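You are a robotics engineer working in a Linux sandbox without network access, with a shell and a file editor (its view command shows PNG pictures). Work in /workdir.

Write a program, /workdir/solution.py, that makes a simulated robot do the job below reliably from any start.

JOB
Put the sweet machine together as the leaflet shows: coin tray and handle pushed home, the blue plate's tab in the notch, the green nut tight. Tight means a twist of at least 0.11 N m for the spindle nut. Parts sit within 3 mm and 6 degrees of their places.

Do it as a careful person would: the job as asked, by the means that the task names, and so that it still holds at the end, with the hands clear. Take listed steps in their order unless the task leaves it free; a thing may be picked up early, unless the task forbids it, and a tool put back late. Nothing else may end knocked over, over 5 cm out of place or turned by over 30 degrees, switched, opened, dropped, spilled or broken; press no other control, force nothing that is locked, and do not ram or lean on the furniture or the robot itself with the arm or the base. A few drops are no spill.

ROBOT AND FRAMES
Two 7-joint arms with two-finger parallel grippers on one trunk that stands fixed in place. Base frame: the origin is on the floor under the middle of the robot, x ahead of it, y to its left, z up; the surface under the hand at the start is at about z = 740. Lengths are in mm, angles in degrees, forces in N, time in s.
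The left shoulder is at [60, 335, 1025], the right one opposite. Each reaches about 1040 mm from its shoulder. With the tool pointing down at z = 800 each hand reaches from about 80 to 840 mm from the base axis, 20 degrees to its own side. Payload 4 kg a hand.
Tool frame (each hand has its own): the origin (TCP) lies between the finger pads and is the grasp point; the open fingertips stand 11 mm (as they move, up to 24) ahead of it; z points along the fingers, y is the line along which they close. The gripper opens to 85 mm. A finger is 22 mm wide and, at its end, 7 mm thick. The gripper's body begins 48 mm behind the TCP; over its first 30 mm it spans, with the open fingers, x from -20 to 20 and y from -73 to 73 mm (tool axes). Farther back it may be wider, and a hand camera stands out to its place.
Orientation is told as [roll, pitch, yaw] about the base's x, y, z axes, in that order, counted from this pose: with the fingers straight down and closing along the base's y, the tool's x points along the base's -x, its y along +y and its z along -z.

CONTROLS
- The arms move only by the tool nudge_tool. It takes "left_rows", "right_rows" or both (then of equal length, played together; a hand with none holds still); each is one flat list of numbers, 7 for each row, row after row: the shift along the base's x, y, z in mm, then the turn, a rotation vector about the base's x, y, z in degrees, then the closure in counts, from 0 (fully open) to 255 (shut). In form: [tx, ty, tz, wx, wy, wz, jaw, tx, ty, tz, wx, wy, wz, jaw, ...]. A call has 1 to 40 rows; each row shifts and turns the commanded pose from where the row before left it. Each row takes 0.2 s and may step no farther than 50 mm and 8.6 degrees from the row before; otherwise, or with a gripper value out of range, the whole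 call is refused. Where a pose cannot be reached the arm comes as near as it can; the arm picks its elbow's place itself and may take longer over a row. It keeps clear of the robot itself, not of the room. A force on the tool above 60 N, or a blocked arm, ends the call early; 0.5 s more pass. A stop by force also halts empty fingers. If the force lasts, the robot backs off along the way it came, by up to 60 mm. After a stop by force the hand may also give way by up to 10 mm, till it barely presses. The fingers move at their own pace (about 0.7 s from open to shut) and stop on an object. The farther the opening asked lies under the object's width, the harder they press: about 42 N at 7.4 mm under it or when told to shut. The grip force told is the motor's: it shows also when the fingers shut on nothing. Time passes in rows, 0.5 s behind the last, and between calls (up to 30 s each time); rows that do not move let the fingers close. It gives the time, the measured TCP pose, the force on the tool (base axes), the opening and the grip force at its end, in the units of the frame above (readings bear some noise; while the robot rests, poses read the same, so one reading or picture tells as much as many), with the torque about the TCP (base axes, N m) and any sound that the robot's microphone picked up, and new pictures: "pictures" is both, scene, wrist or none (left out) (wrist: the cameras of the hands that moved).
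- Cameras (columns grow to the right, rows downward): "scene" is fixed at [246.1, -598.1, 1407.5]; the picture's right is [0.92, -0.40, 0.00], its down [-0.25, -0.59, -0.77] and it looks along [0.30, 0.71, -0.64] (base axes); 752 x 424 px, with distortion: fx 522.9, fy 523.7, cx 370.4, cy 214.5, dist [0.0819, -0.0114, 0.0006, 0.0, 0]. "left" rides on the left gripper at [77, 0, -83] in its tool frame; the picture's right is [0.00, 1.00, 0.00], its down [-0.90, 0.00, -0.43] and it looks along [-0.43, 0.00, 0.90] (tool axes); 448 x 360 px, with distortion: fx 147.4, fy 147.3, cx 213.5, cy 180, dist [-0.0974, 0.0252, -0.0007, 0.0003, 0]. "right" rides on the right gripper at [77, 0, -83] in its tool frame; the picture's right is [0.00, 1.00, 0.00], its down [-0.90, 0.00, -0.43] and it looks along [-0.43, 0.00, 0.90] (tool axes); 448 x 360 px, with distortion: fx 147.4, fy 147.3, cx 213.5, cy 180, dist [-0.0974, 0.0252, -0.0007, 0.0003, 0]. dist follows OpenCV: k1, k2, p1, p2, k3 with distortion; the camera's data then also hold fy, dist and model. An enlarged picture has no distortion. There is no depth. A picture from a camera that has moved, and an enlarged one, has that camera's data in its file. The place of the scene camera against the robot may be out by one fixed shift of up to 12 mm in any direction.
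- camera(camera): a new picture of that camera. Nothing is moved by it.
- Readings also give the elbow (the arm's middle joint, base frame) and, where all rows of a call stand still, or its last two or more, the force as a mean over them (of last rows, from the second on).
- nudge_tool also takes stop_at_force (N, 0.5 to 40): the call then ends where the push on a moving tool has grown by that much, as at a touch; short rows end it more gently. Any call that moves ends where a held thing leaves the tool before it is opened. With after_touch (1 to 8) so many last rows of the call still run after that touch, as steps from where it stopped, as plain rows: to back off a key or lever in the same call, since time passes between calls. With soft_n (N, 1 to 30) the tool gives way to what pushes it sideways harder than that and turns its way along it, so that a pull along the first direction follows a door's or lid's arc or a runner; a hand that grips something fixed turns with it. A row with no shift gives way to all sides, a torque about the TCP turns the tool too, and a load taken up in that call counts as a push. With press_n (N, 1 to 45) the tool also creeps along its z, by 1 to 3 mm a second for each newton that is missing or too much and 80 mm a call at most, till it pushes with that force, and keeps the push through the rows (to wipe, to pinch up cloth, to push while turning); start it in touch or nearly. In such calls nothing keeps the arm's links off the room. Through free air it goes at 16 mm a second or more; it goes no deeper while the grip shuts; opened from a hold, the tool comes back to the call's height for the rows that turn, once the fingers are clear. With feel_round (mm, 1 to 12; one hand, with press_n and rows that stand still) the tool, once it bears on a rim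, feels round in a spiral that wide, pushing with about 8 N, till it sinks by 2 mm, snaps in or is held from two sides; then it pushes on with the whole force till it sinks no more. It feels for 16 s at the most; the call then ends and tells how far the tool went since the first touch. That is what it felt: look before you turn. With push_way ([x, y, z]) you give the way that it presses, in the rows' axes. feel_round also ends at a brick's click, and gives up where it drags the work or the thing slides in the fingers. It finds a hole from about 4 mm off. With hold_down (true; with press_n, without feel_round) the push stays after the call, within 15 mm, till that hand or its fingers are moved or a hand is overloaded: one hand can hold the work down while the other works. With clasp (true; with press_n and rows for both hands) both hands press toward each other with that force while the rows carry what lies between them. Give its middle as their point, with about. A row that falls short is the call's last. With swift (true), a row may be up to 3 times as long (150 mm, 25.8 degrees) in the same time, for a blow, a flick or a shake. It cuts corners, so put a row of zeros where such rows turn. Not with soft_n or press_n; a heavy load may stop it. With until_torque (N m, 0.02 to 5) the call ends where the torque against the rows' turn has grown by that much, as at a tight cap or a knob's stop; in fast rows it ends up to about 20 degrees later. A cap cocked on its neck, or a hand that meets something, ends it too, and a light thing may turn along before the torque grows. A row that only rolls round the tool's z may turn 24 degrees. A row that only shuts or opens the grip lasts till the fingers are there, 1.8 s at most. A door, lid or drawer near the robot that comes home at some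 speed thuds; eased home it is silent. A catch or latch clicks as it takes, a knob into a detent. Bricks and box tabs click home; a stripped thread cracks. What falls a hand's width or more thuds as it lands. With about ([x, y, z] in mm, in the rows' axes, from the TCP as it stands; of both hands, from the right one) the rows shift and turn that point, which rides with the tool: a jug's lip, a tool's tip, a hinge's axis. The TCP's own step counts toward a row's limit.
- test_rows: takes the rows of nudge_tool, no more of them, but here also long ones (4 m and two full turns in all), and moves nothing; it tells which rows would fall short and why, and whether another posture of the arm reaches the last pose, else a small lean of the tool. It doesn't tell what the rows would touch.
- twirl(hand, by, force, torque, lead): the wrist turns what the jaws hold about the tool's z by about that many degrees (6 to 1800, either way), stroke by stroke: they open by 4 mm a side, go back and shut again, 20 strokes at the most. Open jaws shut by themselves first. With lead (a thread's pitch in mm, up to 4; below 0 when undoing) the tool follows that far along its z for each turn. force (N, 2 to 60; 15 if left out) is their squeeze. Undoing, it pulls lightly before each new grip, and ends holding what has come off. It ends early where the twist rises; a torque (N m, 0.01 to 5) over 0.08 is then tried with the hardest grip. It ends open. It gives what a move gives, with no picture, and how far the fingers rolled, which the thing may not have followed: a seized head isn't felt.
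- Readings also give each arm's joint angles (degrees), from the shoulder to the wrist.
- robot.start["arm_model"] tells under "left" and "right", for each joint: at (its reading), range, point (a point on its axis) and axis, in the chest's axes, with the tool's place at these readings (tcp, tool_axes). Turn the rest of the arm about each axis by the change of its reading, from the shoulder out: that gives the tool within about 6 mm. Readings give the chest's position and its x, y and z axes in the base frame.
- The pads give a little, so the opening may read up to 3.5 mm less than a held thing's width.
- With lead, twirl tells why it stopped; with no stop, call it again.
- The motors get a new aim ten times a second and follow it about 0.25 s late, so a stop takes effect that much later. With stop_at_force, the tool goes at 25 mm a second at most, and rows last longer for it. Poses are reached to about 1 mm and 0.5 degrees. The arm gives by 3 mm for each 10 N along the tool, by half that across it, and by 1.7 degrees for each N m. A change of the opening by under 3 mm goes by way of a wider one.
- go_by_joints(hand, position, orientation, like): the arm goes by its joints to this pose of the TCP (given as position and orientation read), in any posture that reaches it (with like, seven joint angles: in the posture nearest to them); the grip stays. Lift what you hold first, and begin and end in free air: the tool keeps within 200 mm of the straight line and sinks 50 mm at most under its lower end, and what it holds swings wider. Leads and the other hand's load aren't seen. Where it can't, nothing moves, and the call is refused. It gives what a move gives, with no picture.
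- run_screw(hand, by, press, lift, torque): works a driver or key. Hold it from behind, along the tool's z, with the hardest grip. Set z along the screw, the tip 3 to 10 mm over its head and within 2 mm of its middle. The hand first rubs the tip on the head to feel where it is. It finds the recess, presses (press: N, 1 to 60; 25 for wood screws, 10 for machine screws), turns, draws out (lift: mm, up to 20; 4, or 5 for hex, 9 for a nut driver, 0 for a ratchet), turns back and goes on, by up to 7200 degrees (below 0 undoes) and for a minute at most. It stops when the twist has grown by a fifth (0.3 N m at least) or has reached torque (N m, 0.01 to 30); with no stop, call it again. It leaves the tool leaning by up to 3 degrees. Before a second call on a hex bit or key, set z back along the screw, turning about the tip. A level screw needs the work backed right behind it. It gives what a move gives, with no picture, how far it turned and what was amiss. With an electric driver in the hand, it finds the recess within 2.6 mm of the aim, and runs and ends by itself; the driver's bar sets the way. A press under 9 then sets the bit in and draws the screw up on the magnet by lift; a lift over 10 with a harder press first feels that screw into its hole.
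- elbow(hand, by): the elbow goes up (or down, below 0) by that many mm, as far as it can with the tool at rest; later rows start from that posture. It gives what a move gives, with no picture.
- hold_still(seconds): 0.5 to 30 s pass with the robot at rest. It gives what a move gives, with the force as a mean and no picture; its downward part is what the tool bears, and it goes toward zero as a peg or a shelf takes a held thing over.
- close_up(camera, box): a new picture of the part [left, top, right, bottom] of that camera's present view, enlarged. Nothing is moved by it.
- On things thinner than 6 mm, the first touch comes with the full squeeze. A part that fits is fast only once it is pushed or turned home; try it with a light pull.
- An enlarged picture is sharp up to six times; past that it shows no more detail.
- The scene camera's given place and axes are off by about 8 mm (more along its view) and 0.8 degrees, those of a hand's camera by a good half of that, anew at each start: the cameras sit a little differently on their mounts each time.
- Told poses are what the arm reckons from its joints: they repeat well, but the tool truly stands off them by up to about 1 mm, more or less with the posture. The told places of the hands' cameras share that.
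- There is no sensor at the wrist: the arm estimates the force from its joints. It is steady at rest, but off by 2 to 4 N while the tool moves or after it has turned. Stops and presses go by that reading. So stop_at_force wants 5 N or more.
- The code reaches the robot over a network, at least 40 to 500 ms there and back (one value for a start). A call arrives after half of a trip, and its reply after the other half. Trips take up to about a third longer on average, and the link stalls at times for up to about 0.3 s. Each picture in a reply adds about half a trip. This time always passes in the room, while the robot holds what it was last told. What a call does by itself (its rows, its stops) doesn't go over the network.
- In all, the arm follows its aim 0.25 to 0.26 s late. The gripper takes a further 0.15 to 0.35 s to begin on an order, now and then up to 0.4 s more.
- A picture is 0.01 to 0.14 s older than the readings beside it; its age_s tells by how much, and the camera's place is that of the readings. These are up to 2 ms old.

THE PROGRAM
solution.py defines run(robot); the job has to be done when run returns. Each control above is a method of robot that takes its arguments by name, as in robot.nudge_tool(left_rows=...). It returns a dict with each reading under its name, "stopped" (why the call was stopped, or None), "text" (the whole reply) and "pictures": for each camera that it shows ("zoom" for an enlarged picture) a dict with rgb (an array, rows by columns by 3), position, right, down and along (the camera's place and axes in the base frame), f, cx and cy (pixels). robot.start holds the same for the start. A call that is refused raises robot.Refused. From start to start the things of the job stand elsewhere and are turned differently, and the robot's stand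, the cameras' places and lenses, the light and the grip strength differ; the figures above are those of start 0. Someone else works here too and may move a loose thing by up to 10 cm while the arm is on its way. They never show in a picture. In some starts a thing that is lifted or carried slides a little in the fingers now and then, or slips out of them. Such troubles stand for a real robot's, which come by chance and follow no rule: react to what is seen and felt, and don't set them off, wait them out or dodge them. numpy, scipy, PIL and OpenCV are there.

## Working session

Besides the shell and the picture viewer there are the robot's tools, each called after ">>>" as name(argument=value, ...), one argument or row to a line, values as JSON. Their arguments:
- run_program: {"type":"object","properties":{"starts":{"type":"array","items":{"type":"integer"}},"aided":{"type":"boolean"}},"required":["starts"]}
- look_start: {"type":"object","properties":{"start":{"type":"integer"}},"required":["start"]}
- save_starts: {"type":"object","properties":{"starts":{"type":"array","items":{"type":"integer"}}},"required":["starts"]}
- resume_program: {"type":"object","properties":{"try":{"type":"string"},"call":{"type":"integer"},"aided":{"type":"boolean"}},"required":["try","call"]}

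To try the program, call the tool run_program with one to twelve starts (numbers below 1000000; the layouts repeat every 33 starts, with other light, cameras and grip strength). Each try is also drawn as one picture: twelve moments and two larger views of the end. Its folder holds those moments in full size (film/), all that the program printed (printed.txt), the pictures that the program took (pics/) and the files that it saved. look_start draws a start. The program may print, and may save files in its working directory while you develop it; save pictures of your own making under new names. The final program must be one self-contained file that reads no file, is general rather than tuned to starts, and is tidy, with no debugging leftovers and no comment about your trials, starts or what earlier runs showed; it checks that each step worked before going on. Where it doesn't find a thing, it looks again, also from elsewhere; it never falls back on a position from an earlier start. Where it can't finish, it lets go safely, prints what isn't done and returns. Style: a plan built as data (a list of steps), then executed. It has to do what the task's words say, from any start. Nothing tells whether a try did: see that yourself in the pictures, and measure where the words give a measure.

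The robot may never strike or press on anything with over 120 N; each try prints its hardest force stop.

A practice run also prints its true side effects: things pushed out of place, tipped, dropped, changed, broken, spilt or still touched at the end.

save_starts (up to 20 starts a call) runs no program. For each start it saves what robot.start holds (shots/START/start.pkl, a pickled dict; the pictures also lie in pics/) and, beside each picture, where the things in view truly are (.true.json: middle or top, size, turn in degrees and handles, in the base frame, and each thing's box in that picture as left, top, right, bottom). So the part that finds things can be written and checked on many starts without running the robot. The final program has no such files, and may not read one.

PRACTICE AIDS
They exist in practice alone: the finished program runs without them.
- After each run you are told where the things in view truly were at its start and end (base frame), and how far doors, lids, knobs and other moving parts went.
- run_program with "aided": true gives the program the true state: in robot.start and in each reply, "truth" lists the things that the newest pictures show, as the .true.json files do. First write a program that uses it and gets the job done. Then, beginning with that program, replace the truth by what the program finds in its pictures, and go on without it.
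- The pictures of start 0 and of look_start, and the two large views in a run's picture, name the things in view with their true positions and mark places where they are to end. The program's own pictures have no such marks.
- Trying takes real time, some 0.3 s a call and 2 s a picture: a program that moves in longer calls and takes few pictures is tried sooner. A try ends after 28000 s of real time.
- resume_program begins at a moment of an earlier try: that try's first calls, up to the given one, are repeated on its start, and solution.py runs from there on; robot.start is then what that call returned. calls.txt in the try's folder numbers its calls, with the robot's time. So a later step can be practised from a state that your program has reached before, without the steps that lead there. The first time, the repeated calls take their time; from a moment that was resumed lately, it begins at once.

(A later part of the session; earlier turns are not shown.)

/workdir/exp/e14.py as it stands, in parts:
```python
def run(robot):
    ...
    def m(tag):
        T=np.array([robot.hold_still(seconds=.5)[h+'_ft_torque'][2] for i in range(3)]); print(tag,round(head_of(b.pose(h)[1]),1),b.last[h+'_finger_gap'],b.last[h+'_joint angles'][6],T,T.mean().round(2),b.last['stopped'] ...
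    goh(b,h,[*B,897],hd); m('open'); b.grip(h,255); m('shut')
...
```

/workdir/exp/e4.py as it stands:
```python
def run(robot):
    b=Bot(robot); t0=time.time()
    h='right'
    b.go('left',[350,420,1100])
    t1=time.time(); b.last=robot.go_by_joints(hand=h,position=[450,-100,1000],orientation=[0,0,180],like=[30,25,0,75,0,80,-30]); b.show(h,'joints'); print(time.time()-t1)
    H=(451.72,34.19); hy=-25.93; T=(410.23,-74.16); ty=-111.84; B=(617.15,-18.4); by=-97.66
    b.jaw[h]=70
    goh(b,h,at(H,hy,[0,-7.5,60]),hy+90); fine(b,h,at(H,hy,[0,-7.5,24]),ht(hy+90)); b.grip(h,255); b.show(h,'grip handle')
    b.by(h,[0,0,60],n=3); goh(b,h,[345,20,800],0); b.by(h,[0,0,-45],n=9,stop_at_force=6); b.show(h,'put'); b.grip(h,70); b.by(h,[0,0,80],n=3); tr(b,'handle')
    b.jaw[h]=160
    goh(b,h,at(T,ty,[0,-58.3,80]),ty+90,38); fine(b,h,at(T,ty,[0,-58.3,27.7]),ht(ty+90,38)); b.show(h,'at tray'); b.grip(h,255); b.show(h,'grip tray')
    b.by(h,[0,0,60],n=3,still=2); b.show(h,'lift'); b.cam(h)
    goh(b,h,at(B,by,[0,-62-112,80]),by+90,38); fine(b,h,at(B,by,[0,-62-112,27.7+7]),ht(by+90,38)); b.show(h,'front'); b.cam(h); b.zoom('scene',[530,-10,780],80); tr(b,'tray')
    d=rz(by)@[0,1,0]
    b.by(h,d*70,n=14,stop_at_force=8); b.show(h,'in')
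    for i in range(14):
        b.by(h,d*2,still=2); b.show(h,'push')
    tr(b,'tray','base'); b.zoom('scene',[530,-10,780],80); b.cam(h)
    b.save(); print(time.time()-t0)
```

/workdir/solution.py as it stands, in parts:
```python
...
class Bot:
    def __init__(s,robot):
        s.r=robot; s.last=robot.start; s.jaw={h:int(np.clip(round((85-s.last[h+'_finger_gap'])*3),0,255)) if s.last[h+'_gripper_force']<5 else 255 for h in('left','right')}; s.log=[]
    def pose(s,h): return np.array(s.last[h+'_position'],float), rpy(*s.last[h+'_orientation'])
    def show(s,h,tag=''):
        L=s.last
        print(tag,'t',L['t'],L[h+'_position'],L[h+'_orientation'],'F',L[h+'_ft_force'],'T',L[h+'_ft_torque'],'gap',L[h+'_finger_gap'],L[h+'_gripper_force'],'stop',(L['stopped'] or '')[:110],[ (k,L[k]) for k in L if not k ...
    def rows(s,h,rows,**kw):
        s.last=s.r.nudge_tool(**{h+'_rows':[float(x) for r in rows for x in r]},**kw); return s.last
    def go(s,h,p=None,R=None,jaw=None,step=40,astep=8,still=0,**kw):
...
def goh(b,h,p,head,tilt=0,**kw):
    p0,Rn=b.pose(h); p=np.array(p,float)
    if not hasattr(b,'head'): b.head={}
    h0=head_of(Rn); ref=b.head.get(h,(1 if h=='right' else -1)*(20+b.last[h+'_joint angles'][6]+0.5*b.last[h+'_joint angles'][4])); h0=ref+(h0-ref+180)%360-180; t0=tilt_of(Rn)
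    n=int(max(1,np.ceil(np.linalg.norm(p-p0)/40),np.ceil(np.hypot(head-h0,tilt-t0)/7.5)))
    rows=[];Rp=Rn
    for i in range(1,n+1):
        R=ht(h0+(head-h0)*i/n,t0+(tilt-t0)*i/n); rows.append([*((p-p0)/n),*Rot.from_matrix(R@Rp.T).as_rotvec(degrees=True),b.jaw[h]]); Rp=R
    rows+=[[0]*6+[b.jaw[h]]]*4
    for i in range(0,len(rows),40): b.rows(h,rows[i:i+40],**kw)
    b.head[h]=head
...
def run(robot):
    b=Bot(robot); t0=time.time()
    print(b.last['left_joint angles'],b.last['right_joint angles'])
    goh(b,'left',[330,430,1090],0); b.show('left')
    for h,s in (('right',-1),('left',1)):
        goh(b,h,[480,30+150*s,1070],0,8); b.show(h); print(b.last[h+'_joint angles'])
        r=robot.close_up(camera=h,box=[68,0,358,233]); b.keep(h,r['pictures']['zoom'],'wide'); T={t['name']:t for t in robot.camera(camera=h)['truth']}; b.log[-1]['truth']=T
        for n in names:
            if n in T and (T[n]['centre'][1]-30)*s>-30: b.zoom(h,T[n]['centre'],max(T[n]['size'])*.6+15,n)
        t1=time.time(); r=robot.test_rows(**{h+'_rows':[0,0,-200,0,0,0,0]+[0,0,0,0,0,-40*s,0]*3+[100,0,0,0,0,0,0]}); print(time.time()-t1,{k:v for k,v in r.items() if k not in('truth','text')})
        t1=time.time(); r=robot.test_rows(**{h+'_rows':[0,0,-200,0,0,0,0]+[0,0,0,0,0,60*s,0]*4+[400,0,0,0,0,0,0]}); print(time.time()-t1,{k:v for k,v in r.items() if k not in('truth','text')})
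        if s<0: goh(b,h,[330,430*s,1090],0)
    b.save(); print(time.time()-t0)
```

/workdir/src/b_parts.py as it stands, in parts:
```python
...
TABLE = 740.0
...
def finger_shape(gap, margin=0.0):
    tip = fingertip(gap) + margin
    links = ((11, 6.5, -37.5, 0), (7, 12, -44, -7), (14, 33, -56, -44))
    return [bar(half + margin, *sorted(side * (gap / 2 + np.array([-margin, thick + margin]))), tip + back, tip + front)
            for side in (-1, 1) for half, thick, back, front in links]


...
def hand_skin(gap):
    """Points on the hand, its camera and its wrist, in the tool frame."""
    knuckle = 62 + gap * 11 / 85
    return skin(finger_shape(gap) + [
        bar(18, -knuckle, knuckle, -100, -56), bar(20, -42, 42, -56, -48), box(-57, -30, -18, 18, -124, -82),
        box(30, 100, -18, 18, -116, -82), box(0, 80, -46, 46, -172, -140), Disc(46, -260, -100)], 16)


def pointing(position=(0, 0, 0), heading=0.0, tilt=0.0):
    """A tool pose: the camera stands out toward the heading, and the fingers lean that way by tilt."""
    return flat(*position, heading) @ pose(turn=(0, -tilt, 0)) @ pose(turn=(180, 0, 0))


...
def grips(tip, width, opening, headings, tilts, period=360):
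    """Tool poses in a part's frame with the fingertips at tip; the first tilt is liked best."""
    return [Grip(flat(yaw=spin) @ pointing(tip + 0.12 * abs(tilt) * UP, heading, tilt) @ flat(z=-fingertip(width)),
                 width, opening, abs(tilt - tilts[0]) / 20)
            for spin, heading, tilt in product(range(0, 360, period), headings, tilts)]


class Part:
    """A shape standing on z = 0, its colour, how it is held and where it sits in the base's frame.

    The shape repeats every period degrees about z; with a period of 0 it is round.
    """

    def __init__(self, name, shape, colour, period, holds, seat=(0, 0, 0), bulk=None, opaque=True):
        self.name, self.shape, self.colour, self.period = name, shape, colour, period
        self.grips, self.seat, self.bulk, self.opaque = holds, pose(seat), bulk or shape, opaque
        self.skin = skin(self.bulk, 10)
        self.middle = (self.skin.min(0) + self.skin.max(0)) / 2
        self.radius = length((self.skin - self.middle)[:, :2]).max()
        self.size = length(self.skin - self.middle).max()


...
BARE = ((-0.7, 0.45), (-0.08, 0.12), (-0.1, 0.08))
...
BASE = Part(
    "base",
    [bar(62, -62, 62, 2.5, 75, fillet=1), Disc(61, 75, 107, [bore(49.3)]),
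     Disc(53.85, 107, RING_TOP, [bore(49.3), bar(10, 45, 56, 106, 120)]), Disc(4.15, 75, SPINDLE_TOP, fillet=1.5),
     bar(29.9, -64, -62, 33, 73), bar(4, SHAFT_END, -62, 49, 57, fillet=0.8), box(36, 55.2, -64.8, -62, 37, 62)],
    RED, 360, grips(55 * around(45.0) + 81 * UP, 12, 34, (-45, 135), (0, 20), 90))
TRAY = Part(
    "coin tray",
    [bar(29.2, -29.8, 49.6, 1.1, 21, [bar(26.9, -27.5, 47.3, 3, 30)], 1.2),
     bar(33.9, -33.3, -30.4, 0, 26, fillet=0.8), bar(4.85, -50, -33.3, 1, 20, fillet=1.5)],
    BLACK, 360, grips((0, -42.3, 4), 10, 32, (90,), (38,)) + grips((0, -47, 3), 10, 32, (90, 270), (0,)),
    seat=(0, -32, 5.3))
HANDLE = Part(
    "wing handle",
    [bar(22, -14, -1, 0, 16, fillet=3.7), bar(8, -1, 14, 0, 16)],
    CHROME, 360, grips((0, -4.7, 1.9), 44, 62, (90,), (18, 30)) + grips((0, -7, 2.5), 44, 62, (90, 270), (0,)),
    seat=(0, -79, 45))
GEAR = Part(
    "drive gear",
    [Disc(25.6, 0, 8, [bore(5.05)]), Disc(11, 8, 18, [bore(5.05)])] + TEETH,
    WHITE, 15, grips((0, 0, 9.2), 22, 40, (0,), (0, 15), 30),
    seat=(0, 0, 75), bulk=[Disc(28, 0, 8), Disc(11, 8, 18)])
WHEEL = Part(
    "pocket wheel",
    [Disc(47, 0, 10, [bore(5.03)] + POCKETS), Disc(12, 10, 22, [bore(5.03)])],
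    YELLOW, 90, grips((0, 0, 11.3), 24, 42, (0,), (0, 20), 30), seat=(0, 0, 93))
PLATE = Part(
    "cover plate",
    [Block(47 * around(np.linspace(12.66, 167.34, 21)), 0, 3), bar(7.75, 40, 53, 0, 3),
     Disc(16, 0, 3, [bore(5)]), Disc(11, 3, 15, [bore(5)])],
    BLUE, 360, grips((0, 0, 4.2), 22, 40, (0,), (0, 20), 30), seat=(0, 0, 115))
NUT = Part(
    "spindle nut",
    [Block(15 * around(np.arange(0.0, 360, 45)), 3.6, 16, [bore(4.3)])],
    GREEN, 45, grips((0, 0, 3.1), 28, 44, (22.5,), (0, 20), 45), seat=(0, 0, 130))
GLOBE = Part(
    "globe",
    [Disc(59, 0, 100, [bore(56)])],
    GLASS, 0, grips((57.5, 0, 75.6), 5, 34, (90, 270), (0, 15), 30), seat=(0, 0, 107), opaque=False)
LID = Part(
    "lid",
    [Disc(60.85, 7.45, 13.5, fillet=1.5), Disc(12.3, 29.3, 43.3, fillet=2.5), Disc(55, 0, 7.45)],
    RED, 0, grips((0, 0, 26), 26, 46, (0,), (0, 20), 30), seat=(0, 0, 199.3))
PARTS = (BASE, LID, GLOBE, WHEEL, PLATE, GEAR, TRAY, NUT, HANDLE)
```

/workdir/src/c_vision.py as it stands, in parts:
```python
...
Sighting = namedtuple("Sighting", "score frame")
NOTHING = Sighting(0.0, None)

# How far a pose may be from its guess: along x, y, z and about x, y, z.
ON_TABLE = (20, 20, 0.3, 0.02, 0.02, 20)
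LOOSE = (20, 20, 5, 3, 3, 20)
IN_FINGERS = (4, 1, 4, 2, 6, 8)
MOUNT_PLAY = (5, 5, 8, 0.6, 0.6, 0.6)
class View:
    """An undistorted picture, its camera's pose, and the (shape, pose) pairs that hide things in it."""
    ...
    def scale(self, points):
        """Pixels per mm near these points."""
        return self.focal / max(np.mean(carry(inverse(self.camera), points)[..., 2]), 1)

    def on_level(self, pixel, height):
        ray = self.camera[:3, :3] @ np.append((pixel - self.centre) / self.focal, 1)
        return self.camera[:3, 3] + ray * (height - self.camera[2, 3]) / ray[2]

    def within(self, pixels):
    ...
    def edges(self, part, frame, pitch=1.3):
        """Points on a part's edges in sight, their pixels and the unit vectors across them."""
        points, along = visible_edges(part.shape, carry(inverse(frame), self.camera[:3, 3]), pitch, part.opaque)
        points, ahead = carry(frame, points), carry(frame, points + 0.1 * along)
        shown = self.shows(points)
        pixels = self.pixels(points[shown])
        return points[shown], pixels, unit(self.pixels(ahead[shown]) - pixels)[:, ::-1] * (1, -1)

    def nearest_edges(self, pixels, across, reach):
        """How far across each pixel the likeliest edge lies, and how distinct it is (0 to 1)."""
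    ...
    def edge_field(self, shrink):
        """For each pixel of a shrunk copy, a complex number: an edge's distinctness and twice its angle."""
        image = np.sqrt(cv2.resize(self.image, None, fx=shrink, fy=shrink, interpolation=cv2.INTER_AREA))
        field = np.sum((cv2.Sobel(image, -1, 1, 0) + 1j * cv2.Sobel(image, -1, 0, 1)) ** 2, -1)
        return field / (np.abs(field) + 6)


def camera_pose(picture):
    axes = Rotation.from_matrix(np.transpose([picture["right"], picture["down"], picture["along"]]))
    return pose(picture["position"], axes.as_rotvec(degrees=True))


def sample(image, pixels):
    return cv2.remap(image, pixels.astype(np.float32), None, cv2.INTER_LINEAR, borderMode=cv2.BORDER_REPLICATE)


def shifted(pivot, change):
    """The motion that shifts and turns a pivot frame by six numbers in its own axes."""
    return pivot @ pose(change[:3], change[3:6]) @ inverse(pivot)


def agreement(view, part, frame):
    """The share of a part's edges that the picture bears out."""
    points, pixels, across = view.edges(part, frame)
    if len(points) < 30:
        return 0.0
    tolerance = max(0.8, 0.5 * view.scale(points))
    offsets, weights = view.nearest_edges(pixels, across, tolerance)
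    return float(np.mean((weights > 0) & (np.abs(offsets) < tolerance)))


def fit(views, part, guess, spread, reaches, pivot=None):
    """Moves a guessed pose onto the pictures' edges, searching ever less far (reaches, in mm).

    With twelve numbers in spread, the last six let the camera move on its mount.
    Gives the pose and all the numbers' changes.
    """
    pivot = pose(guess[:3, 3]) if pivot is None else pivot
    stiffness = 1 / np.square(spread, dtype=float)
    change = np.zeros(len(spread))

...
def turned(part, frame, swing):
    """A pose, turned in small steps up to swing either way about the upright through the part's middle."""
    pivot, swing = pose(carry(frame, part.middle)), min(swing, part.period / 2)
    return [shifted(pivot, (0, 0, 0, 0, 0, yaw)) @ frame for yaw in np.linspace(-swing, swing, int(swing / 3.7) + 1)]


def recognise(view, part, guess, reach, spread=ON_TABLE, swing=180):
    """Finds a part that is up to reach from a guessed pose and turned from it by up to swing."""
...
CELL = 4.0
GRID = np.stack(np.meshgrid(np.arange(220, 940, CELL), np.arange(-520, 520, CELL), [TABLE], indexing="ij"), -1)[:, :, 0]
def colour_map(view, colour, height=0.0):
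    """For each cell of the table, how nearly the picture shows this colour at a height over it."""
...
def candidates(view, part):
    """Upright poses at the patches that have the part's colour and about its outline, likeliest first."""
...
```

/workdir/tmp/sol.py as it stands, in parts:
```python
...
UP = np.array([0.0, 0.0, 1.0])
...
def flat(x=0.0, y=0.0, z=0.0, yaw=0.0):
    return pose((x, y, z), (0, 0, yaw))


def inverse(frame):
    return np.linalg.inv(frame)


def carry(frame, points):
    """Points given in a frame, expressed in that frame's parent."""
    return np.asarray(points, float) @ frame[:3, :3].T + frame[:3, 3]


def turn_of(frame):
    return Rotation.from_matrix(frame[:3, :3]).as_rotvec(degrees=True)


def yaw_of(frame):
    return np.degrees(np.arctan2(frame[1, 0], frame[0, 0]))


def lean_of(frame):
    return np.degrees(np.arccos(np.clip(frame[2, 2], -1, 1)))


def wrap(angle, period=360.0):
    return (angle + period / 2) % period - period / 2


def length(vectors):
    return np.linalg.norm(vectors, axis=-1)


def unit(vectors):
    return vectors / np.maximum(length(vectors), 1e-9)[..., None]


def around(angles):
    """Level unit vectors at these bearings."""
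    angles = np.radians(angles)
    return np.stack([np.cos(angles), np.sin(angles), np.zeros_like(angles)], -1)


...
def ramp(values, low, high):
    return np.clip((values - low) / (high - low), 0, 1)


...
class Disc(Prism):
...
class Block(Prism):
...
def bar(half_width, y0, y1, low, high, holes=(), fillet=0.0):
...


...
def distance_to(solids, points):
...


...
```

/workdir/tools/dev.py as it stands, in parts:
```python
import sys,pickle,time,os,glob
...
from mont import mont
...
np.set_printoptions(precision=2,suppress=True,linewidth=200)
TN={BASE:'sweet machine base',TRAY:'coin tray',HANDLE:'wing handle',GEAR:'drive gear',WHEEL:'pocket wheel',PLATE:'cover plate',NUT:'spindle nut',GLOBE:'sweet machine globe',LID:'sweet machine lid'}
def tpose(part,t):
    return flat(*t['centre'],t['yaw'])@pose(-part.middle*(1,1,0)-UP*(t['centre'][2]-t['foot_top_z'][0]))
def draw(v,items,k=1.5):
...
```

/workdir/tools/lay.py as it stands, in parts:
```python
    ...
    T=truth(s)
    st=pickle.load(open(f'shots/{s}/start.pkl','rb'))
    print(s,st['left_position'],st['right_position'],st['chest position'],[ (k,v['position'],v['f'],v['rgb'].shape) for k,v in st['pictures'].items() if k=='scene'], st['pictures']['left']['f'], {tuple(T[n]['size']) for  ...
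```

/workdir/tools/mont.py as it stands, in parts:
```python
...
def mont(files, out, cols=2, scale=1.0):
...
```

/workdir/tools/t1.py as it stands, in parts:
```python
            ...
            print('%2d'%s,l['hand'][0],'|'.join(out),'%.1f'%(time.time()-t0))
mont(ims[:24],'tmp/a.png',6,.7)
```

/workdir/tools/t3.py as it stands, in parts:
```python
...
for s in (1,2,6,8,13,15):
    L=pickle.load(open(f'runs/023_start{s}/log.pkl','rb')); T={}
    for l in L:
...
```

```bash
cd /workdir && python3 - <<'E'
s=open('src/c_vision.py').read()
a=s.index('def agreement'); b=s.index('def fit(')
s=s[:a]+'''def agreement(view, part, frame):
    """How well the picture bears out a part's edges, in place and in direction; about 1 where it is right."""
    points, pixels, across = view.edges(part, frame)
    if len(points) < 30:
        return 0.0
    tolerance, shrink = max(0.8, 0.5 * view.scale(points)), min(1.0, 1 / view.scale(points))
    offsets, weights = view.nearest_edges(pixels, across, tolerance)
    field = view.edge_field(shrink)
    found = sample(np.dstack([field.real, field.imag]), (pixels[None] + 0.5) * shrink - 0.5)[0] @ (1, 1j)
    in_place, in_direction = (weights > 0) & (np.abs(offsets) < tolerance), (found * (across @ (1, -1j)) ** 2).real
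    return float(np.mean(in_place + in_direction) / 2 / part.clarity)


'''+s[b:]
s=s.replace('''    return [shifted(pivot, (0, 0, 0, 0, 0, yaw)) @ frame for yaw in np.linspace(-swing, swing, int(swing / 3.7) + 1)]''',
'''    yaws = np.unique(np.linspace(-swing, swing, max(7, int(swing / 3.7) + 1)))
    return [shifted(pivot, (0, 0, 0, 0, 0, yaw)) @ frame for yaw in yaws]''')
s=s.replace('''    def on_level(self, pixel, height):
        ray = self.camera[:3, :3] @ np.append((pixel - self.centre) / self.focal, 1)
        return self.camera[:3, 3] + ray * (height - self.camera[2, 3]) / ray[2]
''','''    def on_level(self, pixels, height):
        rays = (pixels - self.centre) / self.focal @ self.camera[:3, :2].T + self.camera[:3, 2]
        return self.camera[:3, 3] + rays * (height - self.camera[2, 3]) / rays[..., 2:]
''')
s=s.replace('''NOTHING = Sighting(0.0, None)
''','''NOTHING = Sighting(0.0, None)
SURE = 0.72
''').replace('''LOOSE = (20, 20, 5, 3, 3, 20)''','''UPRIGHT = (20, 20, 6, 0.02, 0.02, 20)
LOOSE = (20, 20, 5, 3, 3, 20)''')
open('src/c_vision.py','w').write(s)
s=open('src/b_parts.py').read()
s=s.replace('def __init__(self, name, shape, colour, period, holds,','def __init__(self, name, shape, colour, clarity, period, holds,').replace('self.name, self.shape, self.colour, self.period = name, shape, colour, period','self.name, self.shape, self.colour, self.clarity, self.period = name, shape, colour, clarity, period')
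s=s.replace('''    The shape repeats every''','''    Clarity is the share of its edges that a picture shows as a rule.
    The shape repeats every''')
for a,b in (('RED, 360','RED, 0.75, 360'),('BLACK, 360','BLACK, 0.62, 360'),('CHROME, 360','CHROME, 0.55, 360'),('WHITE, 15','WHITE, 0.58, 15'),('YELLOW, 90','YELLOW, 0.85, 90'),('BLUE, 360','BLUE, 0.85, 360'),('GREEN, 45','GREEN, 0.78, 45'),('GLASS, 0','GLASS, 0.56, 0'),('RED, 0, grips','RED, 0.88, 0, grips')):
    assert a in s; s=s.replace(a,b)
open('src/b_parts.py','w').write(s)
E
cat > src/d_arm.py <<'E'
# ---------------------------------------------------------------- the arms

class Trouble(Exception):
    """Something that a step needs did not come about."""


UPPER_ARM, FOREARM, WRIST_TO_TCP = 420.8, 314.4, 309.5
NEAREST, FARTHEST = 265.0, 722.0


def raised(frame, height):
    return pose(height * UP) @ frame


def heading_of(tool):
    """How far a tool is turned about the upright, whatever its lean."""
    return np.degrees(np.arctan2(tool[1, 0] + tool[0, 1], tool[0, 0] - tool[1, 1]))


def between(start, goal, step, winding=None, turn_step=7.5):
    """Tool poses along a straight line; on the way the tool turns about the upright by winding."""
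    winding = wrap(heading_of(goal) - heading_of(start)) if winding is None else winding
    shift, lean = goal[:3, 3] - start[:3, 3], turn_of(flat(yaw=-winding) @ goal @ inverse(start))
    count = int(max(length(shift) / step, np.hypot(winding, length(lean)) / turn_step)) + 1
    return [flat(*(start[:3, 3] + share * shift), share * winding) @ pose(turn=share * lean) @ pose(turn=turn_of(start))
            for share in np.arange(1, count + 1) / count]


class Arm:
    """One arm with its hand and camera: tool is the measured pose, aim the commanded one."""

    def __init__(self, robot, side):
        self.robot, self.side, self.outward = robot, side, 1 if side == "left" else -1
        self.shoulder = np.array([60.0, 335.0 * self.outward, 1025.0])
        self.rest = pointing((330, 430 * self.outward, 1090))
        self.note(robot.start)
        self.aim, self.opening = self.tool, self.gap
        self.lens = robot.start["pictures"][side]
        self.bracket, self.mount = inverse(self.tool) @ camera_pose(self.lens), np.eye(4)

    def note(self, reply):
        turn = Rotation.from_euler("xyz", reply[self.side + "_orientation"], degrees=True)
        self.tool = pose(reply[self.side + "_position"], turn.as_rotvec(degrees=True)) @ pose(turn=(0, 180, 0))
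        self.gap, self.joints = reply[self.side + "_finger_gap"], reply[self.side + "_joint angles"]
        self.twist = reply[self.side + "_ft_torque"][2]

    def wrist(self, tool):
        """From the shoulder to the middle of the wrist."""
        return tool[:3, 3] - WRIST_TO_TCP * tool[:3, 2] - self.shoulder

    def bearing(self, tool):
        x, y, _ = self.wrist(tool)
        return np.degrees(np.arctan2(y, x))

    def strain(self, tool):
        """How awkward a pose is for the arm; infinite where it is out of reach."""
        wrist = self.wrist(tool)
        distance, bearing = length(wrist), self.bearing(tool)
        roll = abs(wrap(heading_of(tool) - bearing))
        if not NEAREST < distance < FARTHEST or roll > 145 or wrist[0] < 120:
            return np.inf
        slope = np.arcsin(wrist[2] / distance) - np.arccos(
            (FOREARM ** 2 + distance ** 2 - UPPER_ARM ** 2) / (2 * FOREARM * distance))
        bend = np.degrees(np.arccos(tool[:3, 2] @ (np.cos(slope) * around(bearing) + np.sin(slope) * UP)))
        if bend > 108:
            return np.inf
        return ramp(distance, 670, FARTHEST) + ramp(distance, 330, NEAREST) + ramp(roll, 60, 145) ** 2 + ramp(bend, 20, 0)

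    def within_reach(self, tool):
        """The pose, shifted level as far as is needed to bring it within the arm's length."""
        x, y, z = self.wrist(tool)
        limits = np.sqrt(np.maximum(np.array([NEAREST, FARTHEST]) ** 2 - z ** 2, 0))
        return pose((np.clip(np.hypot(x, y), *limits) - np.hypot(x, y)) * around(self.bearing(tool))) @ tool

    def windings(self, goal):
        """The two ways to turn to a goal's heading; first that which leaves the last joint nearer its middle."""
        roll = -self.outward * (self.joints[6] + 0.5 * self.joints[4]) + self.bearing(self.tool) - self.bearing(goal)
        short = wrap(heading_of(goal) - heading_of(self.aim))
        return sorted((short, short - np.copysign(360, short)), key=lambda winding: abs(roll + winding))

    def rows(self, start, path):
        jaw = int(np.clip(round(3 * (85 - self.opening)), 0, 255))
        return {self.side + "_rows": [
            float(number) for before, after in zip([start] + path, path)
            for number in (*(after[:3, 3] - before[:3, 3]), *turn_of(after @ inverse(before)), jaw)]}

    def can_follow(self, path):
        stride = len(path) // 40 + 1
        return "every row is in reach" in self.robot.test_rows(**self.rows(self.aim, path[::-stride][::-1]))

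    def follow(self, path, **options):
        """Goes through tool poses, a row for each; gives why it stopped early, if it did."""
        for first in range(0, len(path), 40):
            piece = path[first:first + 40]
            reply = self.robot.nudge_tool(**self.rows(self.aim, piece), **options)
            self.note(reply)
            astray = length(self.tool[:3, 3] - piece[-1][:3, 3]) > 25 or length(turn_of(inverse(self.tool) @ piece[-1])) > 8
            self.aim = self.tool if reply["stopped"] or astray else piece[-1]
            if reply["stopped"] or astray:
                return reply["stopped"] or "the arm fell short"
        return None

    def move(self, goal, step=20, **options):
        return self.follow(between(self.aim, goal, step) + [goal], **options)

    def settle(self, goal):
        """Takes out what is left between the measured pose and a goal in free air."""
        for _ in range(3):
            if length(self.tool[:3, 3] - goal[:3, 3]) < 0.3 and length(turn_of(inverse(goal) @ self.tool)) < 0.3:
                break
            self.aim = self.tool
            self.follow(between(self.aim, goal, 10) + [goal] * 2)

    def open(self, opening):
        """Sets the fingers' opening; 0 shuts them with full force."""
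        self.opening = opening
        self.follow([self.aim])

    def look(self, bounds, screens):
        picture = self.robot.close_up(camera=self.side, box=[float(edge) for edge in bounds])["pictures"]["zoom"]
        return View(picture, self.mount, [(finger_shape(self.gap, 1.5), self.tool), *screens])

    def look_wide(self):
        height, width = self.lens["rgb"].shape[:2]
        return self.look((self.lens["cx"] - 0.325 * width, 0, self.lens["cx"] + 0.325 * width, 0.65 * height), ())

    def look_at(self, point, radius, screens):
        """An enlarged view of a ball around a point."""
        local = carry(inverse(self.tool @ self.bracket @ self.mount), point)
        ray, size = local[:2] / local[2], np.array(self.lens["rgb"].shape[1::-1])
        bent = ray * np.polyval([*self.lens["dist"][1::-1], 1], ray @ ray)
        half = size * np.clip(radius * self.lens["f"] / local[2] / size[1], 1 / 12, 0.4)
        middle = np.clip(bent * self.lens["f"] + (self.lens["cx"], self.lens["cy"]), half, size - half)
        return self.look((*(middle - half), *(middle + half)), screens)


E
cat > src/e_plan.py <<'E'
# ---------------------------------------------------------------- choosing grasps and places

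Grasp = namedtuple("Grasp", "cost arm grip spin")
Stand = namedtuple("Stand", "cost frame room blockers")

HOVER = 55.0
TALLEST_STRANGER = TABLE + 215
TRAY_RUN, HANDLE_RUN = 108.0, 22.0


def cells_of(points):
    return np.clip(np.round((points - GRID[0, 0])[..., :2] / CELL), 0, np.array(GRID.shape[:2]) - 1).astype(np.int32)


def cover(points):
    """The table's cells within the outline of these points."""
    return cv2.fillConvexPoly(np.zeros(GRID.shape[:2], np.uint8), cv2.convexHull(cells_of(points)[:, ::-1].copy()), 1) > 0


def depth_in(cells):
    return CELL * cv2.distanceTransform(cells.astype(np.uint8), cv2.DIST_L2, 5)


def lookup(cells, points):
    return cells[tuple(cells_of(points).T)]


def glide(start, goal, count):
    """Level poses from one to another."""
    shift, turn = goal[:3, 3] - start[:3, 3], wrap(yaw_of(goal) - yaw_of(start))
    return [flat(*(start[:3, 3] + share * shift), yaw_of(start) + share * turn) for share in np.linspace(0, 1, count)]


class Layout:
    """Where the parts are, where the table is bare, and where things of no concern to the job may stand."""

    def __init__(self, arms):
        self.arms, self.frames = arms, {}
        self.bare_depth, self.strange_depth = np.zeros(GRID.shape[:2]), np.full(GRID.shape[:2], 99.0)
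        self.strangers = GRID.reshape(-1, 3)

    def map_table(self, views):
        skins = [carry(frame, part.skin) for part, frame in self.frames.items()]
        under = np.any([cover(points) for points in skins], 0)
        hidden = np.any([cover(view.on_level(view.pixels(points), TABLE)) for view in views for points in skins], 0)
        bare = depth_in(~under) < 10
        for view in views:
            shade = np.log(sample(view.image, view.pixels(GRID)) + 8)
            even = cv2.morphologyEx(shade, cv2.MORPH_GRADIENT, np.ones((3, 3))).max(-1) < 0.22
            bare |= even & (colour_map(view, BARE) > 0.5)
        free = cv2.medianBlur((bare | (depth_in(~hidden) < 14)).astype(np.uint8), 5) > 0
        regions = cv2.connectedComponents((depth_in(free) > 12).astype(np.uint8))[1]
        free = depth_in(~np.isin(regions, regions[under & (regions > 0)])) < 14
        self.strangers, self.bare_depth = GRID[~free & (depth_in(~free) < 7)], depth_in(free & (depth_in(~bare) < 10))
        among_parts = cover(np.vstack(skins + [arm.shoulder for arm in self.arms]))
        self.strange_depth = depth_in(~(among_parts | (free & bare)))

    def screens(self, seen):
        return [(part.bulk, frame) for part, frame in self.frames.items() if part is not seen and part.opaque]

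    def clearance(self, points, ignored=None):
        """How near points come to the parts, up to 40."""
        least = 40.0
        for part, frame in self.frames.items():
            near = points[length(points - carry(frame, part.middle)) < part.size + least]
            if part is not ignored and len(near):
                least = min(least, distance_to(part.bulk, carry(inverse(frame), near)).min())
        return least

    def straying(self, points):
        """How far low points reach in among things that are not the job's."""
        return lookup(self.strange_depth, points[points[:, 2] < TALLEST_STRANGER]).max(initial=0)

    def crowding(self, tool, opening, ignored=None):
        """How cramped the hand is in a pose; infinite where it would touch."""
        points = carry(tool, hand_skin(opening))
        room = self.clearance(points, ignored)
        if room < 1.5 or points[:, 2].min() < TABLE - 1:
            return np.inf
        return 3 * ramp(room, 15, 0) ** 2 + self.straying(points) / 20

    def lifted_clear(self, path, body):
        """A path of the tool, raised until the body that it carries clears everything."""
        allowed = max(self.straying(carry(end, body)) for end in (path[0], path[-1])) + 10
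        height = min(path[0][2, 3], path[-1][2, 3])
        while True:
            path = [raised(tool, max(height - tool[2, 3], 0)) for tool in path]
            points = np.vstack([carry(tool, body) for tool in path])
            if points[:, 2].min() > TABLE + 25 and self.straying(points) <= allowed and self.clearance(points) > 18:
                return path
            height += 10

    def best_grasp(self, part, frame, route, spins, favourite=None):
        """The easiest way to take a part from a pose along a route of poses, spun about its axis by one of spins."""
        known = {}

        def cost(arm, tool, opening):
            key = arm.side, (np.round(tool, 2) + 0.0).tobytes()
            if key not in known:
                strain = max(arm.strain(tool), arm.strain(raised(tool, 25)))
                known[key] = strain if np.isinf(strain) else strain + self.crowding(tool, opening, part)
            return known[key]

        best = Grasp(np.inf, None, None, None)
        for arm, grip in product(self.arms, part.grips):
            taking = grip.cost + cost(arm, frame @ grip.tool, grip.opening) + 0.3 * (arm is not favourite)
            for spin in spins if taking < best.cost else ():
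                tools = [goal @ flat(yaw=spin) @ grip.tool for goal in route]
                total = (taking + max(cost(arm, tool, grip.opening) for tool in tools)
                         + abs(wrap(heading_of(tools[0]) - heading_of(frame @ grip.tool))) / 360)
                if total < best.cost:
                    best = Grasp(total, arm, grip, flat(yaw=spin))
        return best

    def free_spots(self, part, near, kept_free):
        """Places for a part's middle on bare table, clear of the others and of a shape kept free; near ones first."""
        spots = GRID[::5, ::5][self.bare_depth[::5, ::5] > part.radius + 8]
        others = [Disc(other.radius, 0, 2000, centre=carry(frame, other.middle))
                  for other, frame in self.frames.items() if other is not part]
        room = distance_to(others + kept_free, spots + 2 * part.middle[2] * UP) - part.radius
        costs = length((spots - near)[:, :2]) / 100 + 3 * ramp(room, 30, 0)
        return spots[room > 4][np.argsort(costs[room > 4])]

    def stand_strain(self, stand):
        """How awkward the nut, the tray and the handle are to put on with the base standing so."""
        total = 0.0
        for part, runs in ((NUT, (0,)), (TRAY, (0, TRAY_RUN)), (HANDLE, (0, HANDLE_RUN))):
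            frame = pose(stand[:3, 3] + 25 * UP) if part is NUT else stand
            total += min(max(arm.strain(frame @ flat(y=-run) @ part.seat @ part.grips[0].tool) for run in runs)
                         for arm in self.arms)
            if np.isinf(total):
                break
        return total

    def best_stand(self, movable):
        """Where the base should stand to be worked on, the room that needs, and the parts that are in the way."""
        base = self.frames[BASE]
        options = [(0.0, base)] + [
            (1.5 + np.hypot(x, y) / 80 + abs(wrap(yaw - yaw_of(base))) / 120, flat(*(base[:3, 3] + (x, y, 0)), yaw))
            for x, y, yaw in product(range(-160, 61, 20), range(-120, 121, 20), (yaw_of(base), *range(-150, -29, 20)))]
        skins = {part: carry(self.frames[part], part.skin) for part in movable}
        best = Stand(np.inf, None, None, None)
        for cost, stand in sorted(options, key=lambda option: option[0]):
            if cost >= best.cost:
                break
            slack = 0 if stand is base else 10
            cost += self.stand_strain(pose((slack, 0, 0)) @ stand) / 2
            if cost >= best.cost:
                continue
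            room = [outlined(carry(stand, bar(half + slack, -run - slack, -60, 0, 1).corners), TABLE + low)
                    for half, run, low in ((46, 205, -50), (80, 310, 35))]
            if slack:
                corners = bar(74, -74, 74, 0, 1).corners
                halfway = flat(*stand[:3, 3], yaw_of(base))
                room.append(outlined(np.vstack([carry(frame, corners) for frame in [base] + glide(halfway, stand, 9)]), 0))
                if room[-1].distance(self.strangers).min() < -4:
                    continue
            if room[0].distance(self.strangers).min() < -4:
                continue
            blockers = [part for part in movable if distance_to(room, skins[part]).min() < 0 and (slack or part is not TRAY)]
            cost += sum(2.5 if part is GLOBE else 1.0 for part in blockers)
            if cost < best.cost:
                best = Stand(cost, stand, room, blockers)
        return best


def outlined(points, low):
    """The upright body over the outline of these points, from a height upward."""
    return Block(cv2.approxPolyDP(cv2.convexHull(points[:, :2].astype(np.float32)), 1.0, True)[:, 0], low, 2000)


E
cat > src/f_task.py <<'E'
# ---------------------------------------------------------------- the work

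Load = namedtuple("Load", "part grasp held")
Gate = namedtuple("Gate", "before after")

# Where each part is lined up and where it is then brought, as shifts from its seat.
GATES = {
    TRAY: [Gate((0, -84, 2), (0, -68, 2)), Gate((0, -8, 0.7), (0, 0.5, 0.5))],
    HANDLE: [Gate((0, -17.5, 0), (0, 0, 0))],
    GEAR: [Gate((0, 0, 73), (0, 0, 0))],
    WHEEL: [Gate((0, 0, 55), (0, 0, 0))],
    PLATE: [Gate((0, 0, 33), (0, 0, 20)), Gate((0, 0, 10), (0, 0, 0))],
    NUT: [Gate((0, 0, 18), (0, 0, 7.5))],
    GLOBE: [Gate((0, 0, 17), (0, 0, 0))],
    LID: [Gate((0, 0, 12), (0, 0, 0))],
}
ENTRIES = {TRAY: (0, -TRAY_RUN, 2), HANDLE: (0, -HANDLE_RUN, 0), GLOBE: (0, 0, 58)}

STATIONS = [("right", pointing((490, -120, 1070), 0, 11)), ("left", pointing((490, 180, 1070), 0, 11)),
            ("left", pointing((600, 150, 1050), 0, 20)), ("left", pointing((400, 330, 1050), 0, 15)),
            ("right", pointing((600, -130, 1050), 0, 20)), ("right", pointing((400, -290, 1050), 0, 15)),
            ("right", pointing((370, 20, 1020), 0, 10))]
# Heading from the arm's own bearing, tilt and height of the views that measure a camera's mount.
MOUNT_VIEWS = ((0, 20, 280), (-85, 0, 200), (-85, 15, 80), (0, 0, 80), (85, 15, 80), (85, 0, 200))

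PITCH, THREAD_TURNS, STROKE = 1.25, 6, 270


class Assembly:
    def __init__(self, robot):
        self.robot = robot
        self.arms = {side: Arm(robot, side) for side in ("right", "left")}
        self.layout = Layout(list(self.arms.values()))
        self.frames = self.layout.frames
        self.arm, self.load = None, None
        self.fitted, self.calibrated, self.kept_free = [], [], []

    # ------------------------------------------------------------ moving

    def use(self, arm):
        """Makes an arm the working one; the other goes out of the way."""
        if arm is not self.arm:
            for self.arm in self.arms.values():
                if self.arm is not arm:
                    self.travel(self.arm.rest)
            self.arm = arm

    def travel(self, goal):
        """Goes up, across and down to a tool pose."""
        arm, step = self.arm, 22 if self.load else 35
        goal, body = arm.within_reach(goal), hand_skin(round(max(arm.opening, arm.gap)))
        if self.load:
            body = np.vstack([body, carry(self.load.held, self.load.part.skin)])
        for winding in arm.windings(goal):
            across = self.layout.lifted_clear([arm.aim] + between(arm.aim, goal, step, winding), body)
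            up, down = between(arm.aim, across[0], step), between(across[-1], goal, step)
            path = [arm.within_reach(tool) for tool in up + across[1:] + down + [goal]]
            if arm.can_follow(path):
                return self.checked(arm.follow(path))
        high = [arm.within_reach(raised(tool, max(TABLE + 380 - tool[2, 3], 0))) for tool in (arm.aim, goal)]
        self.checked(arm.follow([arm.within_reach(tool) for tool in between(arm.aim, high[0], step)]))
        arm.repose(high[1])
        return self.checked(arm.move(goal, step))

    def checked(self, stopped):
        """Raises where a move was stopped or the fingers have lost what they held."""
        if self.load and abs(self.arm.gap - self.load.grasp.grip.width) > 3.5:
            part, self.load = self.load.part, None
            raise Trouble(f"the {part.name} is no longer in the fingers")
        if stopped:
            raise Trouble(stopped)

    # ------------------------------------------------------------ looking

    def view_of(self, part, frame, margin=15):
        screens = self.layout.screens(part)
        if self.load and self.load.part is not part and self.load.part.opaque:
            screens.append((self.load.part.bulk, self.arm.tool @ self.load.held))
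        return self.arm.look_at(carry(frame, part.middle), part.size + margin, screens)

    def place(self, part, frame):
        """Notes where a part is; what is fitted to the base moves with it."""
        if part is BASE:
            for rider in self.fitted:
                self.frames[rider] = frame @ inverse(self.frames[BASE]) @ self.frames[rider]
        self.frames[part] = frame

    def search(self, part, wide, to_beat=0.0):
        """Looks closely at the likeliest places in a wide view; gives the merit of the best find so far."""
        options = candidates(wide, part)
        for option in options[:3]:
            middle = carry(option.frame, part.middle)
            if (option.score > max(0.15, 0.7 * options[0].score, to_beat) and abs(middle[1] - wide.camera[1, 3]) < 200
                    and not any(length(middle[:2] - carry(frame, other.middle)[:2]) < 0.7 * other.radius
                                for other, frame in self.frames.items() if other.radius > part.radius)):
                found = recognise(self.view_of(part, option.frame), part, option.frame, 15,
                                  ON_TABLE if self.arm in self.calibrated else UPRIGHT)
                if found.score > SURE and option.score * found.score > to_beat:
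                    to_beat = option.score * found.score
                    self.place(part, raised(found.frame, TABLE - found.frame[2, 3]))
        return to_beat

    def survey(self):
        """Finds the base and every loose part, from as many places as that takes."""
        merits, views = {part: 0.0 for part in PARTS if part not in self.fitted}, []
        for side, station in STATIONS:
            self.use(self.arms[side])
            self.arm.opening = 85
            self.travel(station)
            views.append(self.arm.look_wide())
            merits = {part: self.search(part, views[-1], merit) for part, merit in merits.items()}
            if len(views) > 1 and all(merits.values()):
                return self.layout.map_table(views)
        raise Trouble("found no " + ", no ".join(part.name for part in merits if not merits[part]))

    def measure(self, part, spread=ON_TABLE, swing=20):
        """Looks at a part where it should be, else round about; gives how far it was from there."""
        before = self.frames[part]
        found = recognise(self.view_of(part, before), part, before, 15, spread, swing)
        if found.score > SURE:
            self.place(part, found.frame)
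        elif part in self.fitted or not self.search(part, self.arm.look_wide()):
            raise Trouble(f"the {part.name} is not where it was")
        return length(carry(self.frames[part], part.skin) - carry(before, part.skin)).max()

    def measure_load(self):
        """Looks how the held part lies in the fingers; gives how far that is from what was thought."""
        part, tool = self.load.part, self.arm.tool
        before = tool @ self.load.held
        view = self.view_of(part, before, 8)
        found = best_fit(view, part, [before], IN_FINGERS, tool)
        if found.score < 0.9:
            guesses = [shifted(tool, (x, 0, z, 0, pitch, 0)) @ before
                       for x, z, pitch in product((-4, 0, 4), (0, 4), (-7, 0, 7))]
            found = best_fit(view, part, guesses, IN_FINGERS, tool)
        if found.score < 0.5:
            raise Trouble(f"cannot see how the {part.name} lies in the fingers")
        self.load = self.load._replace(held=inverse(tool) @ found.frame)
        return length(carry(found.frame, part.skin) - carry(before, part.skin)).max()

    def calibrate(self, side):
        """Finds how a hand's camera sits on its mount, from views all round one part."""
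        arm = self.arms[side]
        self.use(arm)
        part = min((WHEEL, PLATE), key=lambda target: length(self.frames[target][:3, 3] - arm.shoulder))
        frame, views = self.frames[part], []
        middle = carry(frame, part.middle)
        for heading, tilt, height in MOUNT_VIEWS:
            tool = pointing(middle, arm.bearing(pointing(middle)) + heading, tilt) @ flat(x=-height / 4, z=-height)
            while self.layout.crowding(arm.within_reach(tool), 85) > 0.3:
                tool = raised(tool, 15)
            self.travel(raised(tool, 10))
            views.append(self.view_of(part, frame, 20))
        frame, change = fit(views, part, frame, ON_TABLE + MOUNT_PLAY, (12, 10, 8, 6, 4, 3, 2, 1.3, 0.8, 0.5, 0.5))
        for view in views:
            view.camera = view.camera @ pose(change[6:9], change[9:])
        if min(agreement(view, part, frame) for view in views) < SURE:
            raise Trouble(f"the {side} camera's views of the {part.name} disagree")
        arm.mount = arm.mount @ pose(change[6:9], change[9:])
        self.calibrated.append(arm)

    # ------------------------------------------------------------ taking and putting down

    def take(self, part, choose):
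        """Grips a part by the grasp that choose gives for where it lies, after a close look."""
        for _ in range(4):
            grasp = choose()
            if np.isinf(grasp.cost):
                raise Trouble(f"cannot get at the {part.name}")
            self.use(grasp.arm)
            self.arm.opening = grasp.grip.opening
            self.travel(raised(self.frames[part] @ grasp.grip.tool, HOVER))
            if self.measure(part) < 8:
                break
        else:
            raise Trouble(f"the {part.name} does not stay put")
        tool = self.frames[part] @ grasp.grip.tool
        self.checked(self.arm.move(self.arm.within_reach(raised(tool, 35))) or self.arm.move(tool, 5, stop_at_force=14))
        self.arm.settle(tool)
        self.arm.open(0)
        held = inverse(grasp.grip.tool)
        self.load = Load(part, grasp, held)
        self.checked(None)

    def lift(self):
        del self.frames[self.load.part]
        self.checked(self.arm.move(raised(self.arm.aim, 12), 4))

    def let_go(self):
        """Eases off, opens the fingers and draws them clear."""
        arm, load = self.arm, self.load
        self.place(load.part, arm.tool @ load.held)
        self.load = None
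        arm.move(arm.tool)
        arm.open(load.grasp.grip.opening)
        self.checked(arm.follow([arm.within_reach(raised(arm.aim, height)) for height in (3, 8, 16, 28, 42, HOVER, HOVER)]))

    def put_down(self, spot):
        self.travel(raised(spot, 30) @ inverse(self.load.held))
        self.measure_load()
        self.arm.move(raised(spot, -1) @ inverse(self.load.held), 4, stop_at_force=12)
        self.checked(None)
        part = self.load.part
        self.let_go()
        self.frames[part] = spot
        self.measure(part)

    def route(self, part):
        """The part's poses where its way into the base begins and ends."""
        seat = self.frames[BASE] @ part.seat
        return [seat @ pose(ENTRIES.get(part, GATES[part][0].before)), seat @ pose(GATES[part][-1].after)]

    def fitting_grasp(self, part, frame):
        return self.layout.best_grasp(part, frame, self.route(part), range(0, 360, max(part.period, 30)), self.arm)

    def shift_aside(self, part, suits=lambda spot: True):
        """Moves a part to the nearest free spot that suits, turned so that it is easy to take again."""
        frame = self.frames[part]
        yaws = (-90, -55, -125) if part in (TRAY, HANDLE) else yaw_of(frame) + np.array([0, 60, -60])
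        for middle, yaw in product(self.layout.free_spots(part, frame[:3, 3], self.kept_free), yaws):
            spot = flat(*middle, yaw) @ pose(-part.middle * (1, 1, 0))

            def choose():
                return self.layout.best_grasp(part, self.frames[part], [spot], [0], self.arm)

            if choose().cost < np.inf and suits(spot):
                self.take(part, choose)
                self.lift()
                return self.put_down(spot)
        raise Trouble(f"no room to move the {part.name} to")

    # ------------------------------------------------------------ the base

    def make_room(self):
        """Brings the base within reach with its front to the robot, and clears the tray's way."""
        for _ in range(10):
            stand = self.layout.best_stand([part for part in PARTS[1:] if part not in self.fitted])
            if stand.frame is None:
                raise Trouble("there is no place for the base")
            self.kept_free = stand.room
            stays = stand.frame is self.frames[BASE]
            for part in stand.blockers:
                self.shift_aside(part)
            if stays:
                return
            if not stand.blockers:
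                self.drag(stand.frame)
        raise Trouble("the base does not go where it is needed")

    def drag(self, stand):
        """Slides the base by its rim toward a stand, first shifting and then turning it, as far as one grip allows."""
        def course():
            halfway = flat(*stand[:3, 3], yaw_of(self.frames[BASE]))
            return (glide(self.frames[BASE], halfway, int(length(stand[:3, 3] - self.frames[BASE][:3, 3]) / 15) + 2)
                    + glide(halfway, stand, int(abs(wrap(yaw_of(stand) - yaw_of(halfway))) / 12) + 2)[1:])

        def costs(arm, grip):
            each = np.array([arm.strain(raised(frame @ grip.tool, 25))
                             + self.layout.crowding(frame @ grip.tool, grip.opening, BASE) for frame in course()])
            return each[np.isfinite(np.cumsum(each))]

        def choose():
            options = [(arm, grip, costs(arm, grip)) for arm, grip in product(self.arms.values(), BASE.grips)]
            return min((Grasp(grip.cost + each.max() - len(each) / 2 if len(each) > 1 else np.inf, arm, grip, None)
                        for arm, grip, each in options), key=lambda grasp: grasp.cost)

        self.take(BASE, choose)
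        arm, grip = self.arm, self.load.grasp.grip
        path = [arm.aim]
        for frame in course()[:len(costs(arm, grip))]:
            path += between(path[-1], raised(frame @ grip.tool, 4), 5, turn_step=5)
        arm.follow(path + [raised(path[-1], -4)], stop_at_force=38)
        self.checked(None)
        self.let_go()
        self.place(BASE, flat(*self.frames[BASE][:2, 3], TABLE, yaw_of(self.frames[BASE])))
        self.measure(BASE, swing=40)

    # ------------------------------------------------------------ fitting

    def offset(self, part, frame):
        """How far a part is from its seat: the shift in the base's axes, and the angle."""
        relative = inverse(self.frames[BASE] @ part.seat) @ frame
        return relative[:3, 3], length(turn_of(relative)) if part.period == 360 else lean_of(relative)

    def fit_part(self, part):
        """Takes a part, lines it up by eye and slides it onto its seat."""
        if np.isinf(self.fitting_grasp(part, self.frames[part]).cost):
            self.shift_aside(part, lambda spot: self.fitting_grasp(part, spot).cost < np.inf)
        self.take(part, lambda: self.fitting_grasp(part, self.frames[part]))
        self.lift()
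        arm, host = self.arm, GLOBE if part is LID else BASE

        def tool_at(shift):
            seat = flat(*self.frames[host][:2, 3], TABLE, yaw_of(self.frames[BASE])) @ part.seat
            return seat @ pose(shift) @ self.load.grasp.spin @ inverse(self.load.held)

        entry = ENTRIES.get(part, GATES[part][0].before)
        level = part in (TRAY, HANDLE)
        for _ in range(3):
            back = 15 if level else 0 if part is GLOBE else part.radius + 10
            self.travel(pose((70 if level else 22) * UP - back * around(heading_of(tool_at(entry)))) @ tool_at(entry))
            if self.measure(host) < 10:
                break
        self.measure_load()
        self.checked(arm.move(arm.within_reach(raised(tool_at(entry), 12))) or arm.move(tool_at(entry), 5))
        for gate in GATES[part]:
            self.checked(arm.move(tool_at(gate.before), 5))
            self.pass_gate(gate, tool_at)
        self.let_go()
        self.fitted.append(part)
        self.verify(part, GATES[part][-1].after)

    def pass_gate(self, gate, tool_at):
        """Slides the held part from where it is lined up to where it should get; feels round where it catches."""
        arm = self.arm
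        for feeling in (False, True, False, True):
            self.measure_load()
            start, goal = tool_at(gate.before), tool_at(gate.after)
            way = unit(goal[:3, 3] - start[:3, 3])
            arm.settle(start)
            if feeling:
                arm.follow([start] * 5, press_n=7, feel_round=4, push_way=way.tolist())
            else:
                arm.move(pose(8 * way) @ start, 2)
            self.checked(None)
            if (arm.tool[:3, 3] - start[:3, 3]) @ way > 6:
                arm.move(pose(1.5 * way) @ goal, 4, stop_at_force=12)
                self.checked(None)
                if (goal[:3, 3] - arm.tool[:3, 3]) @ way < 2:
                    return
            self.checked(arm.move(start, 4))
        raise Trouble(f"the {self.load.part.name} does not go in")

    def verify(self, part, expected=(0, 0, 0)):
        self.measure(part, LOOSE)
        shift, angle = self.offset(part, self.frames[part])
        if length(shift - expected) > 2.7 or angle > 5.5:
            raise Trouble(f"the {part.name} sits {length(shift - expected):.1f} mm and {angle:.0f} degrees off")

    def tighten(self):
        """Screws the nut down, stroke by stroke, till the twist rises at its stop."""
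        def over_nut(arm):
            tools = [flat(*self.frames[NUT][:3, 3], yaw_of(self.frames[NUT])) @ grip.tool
                     for grip in NUT.grips if not grip.cost]
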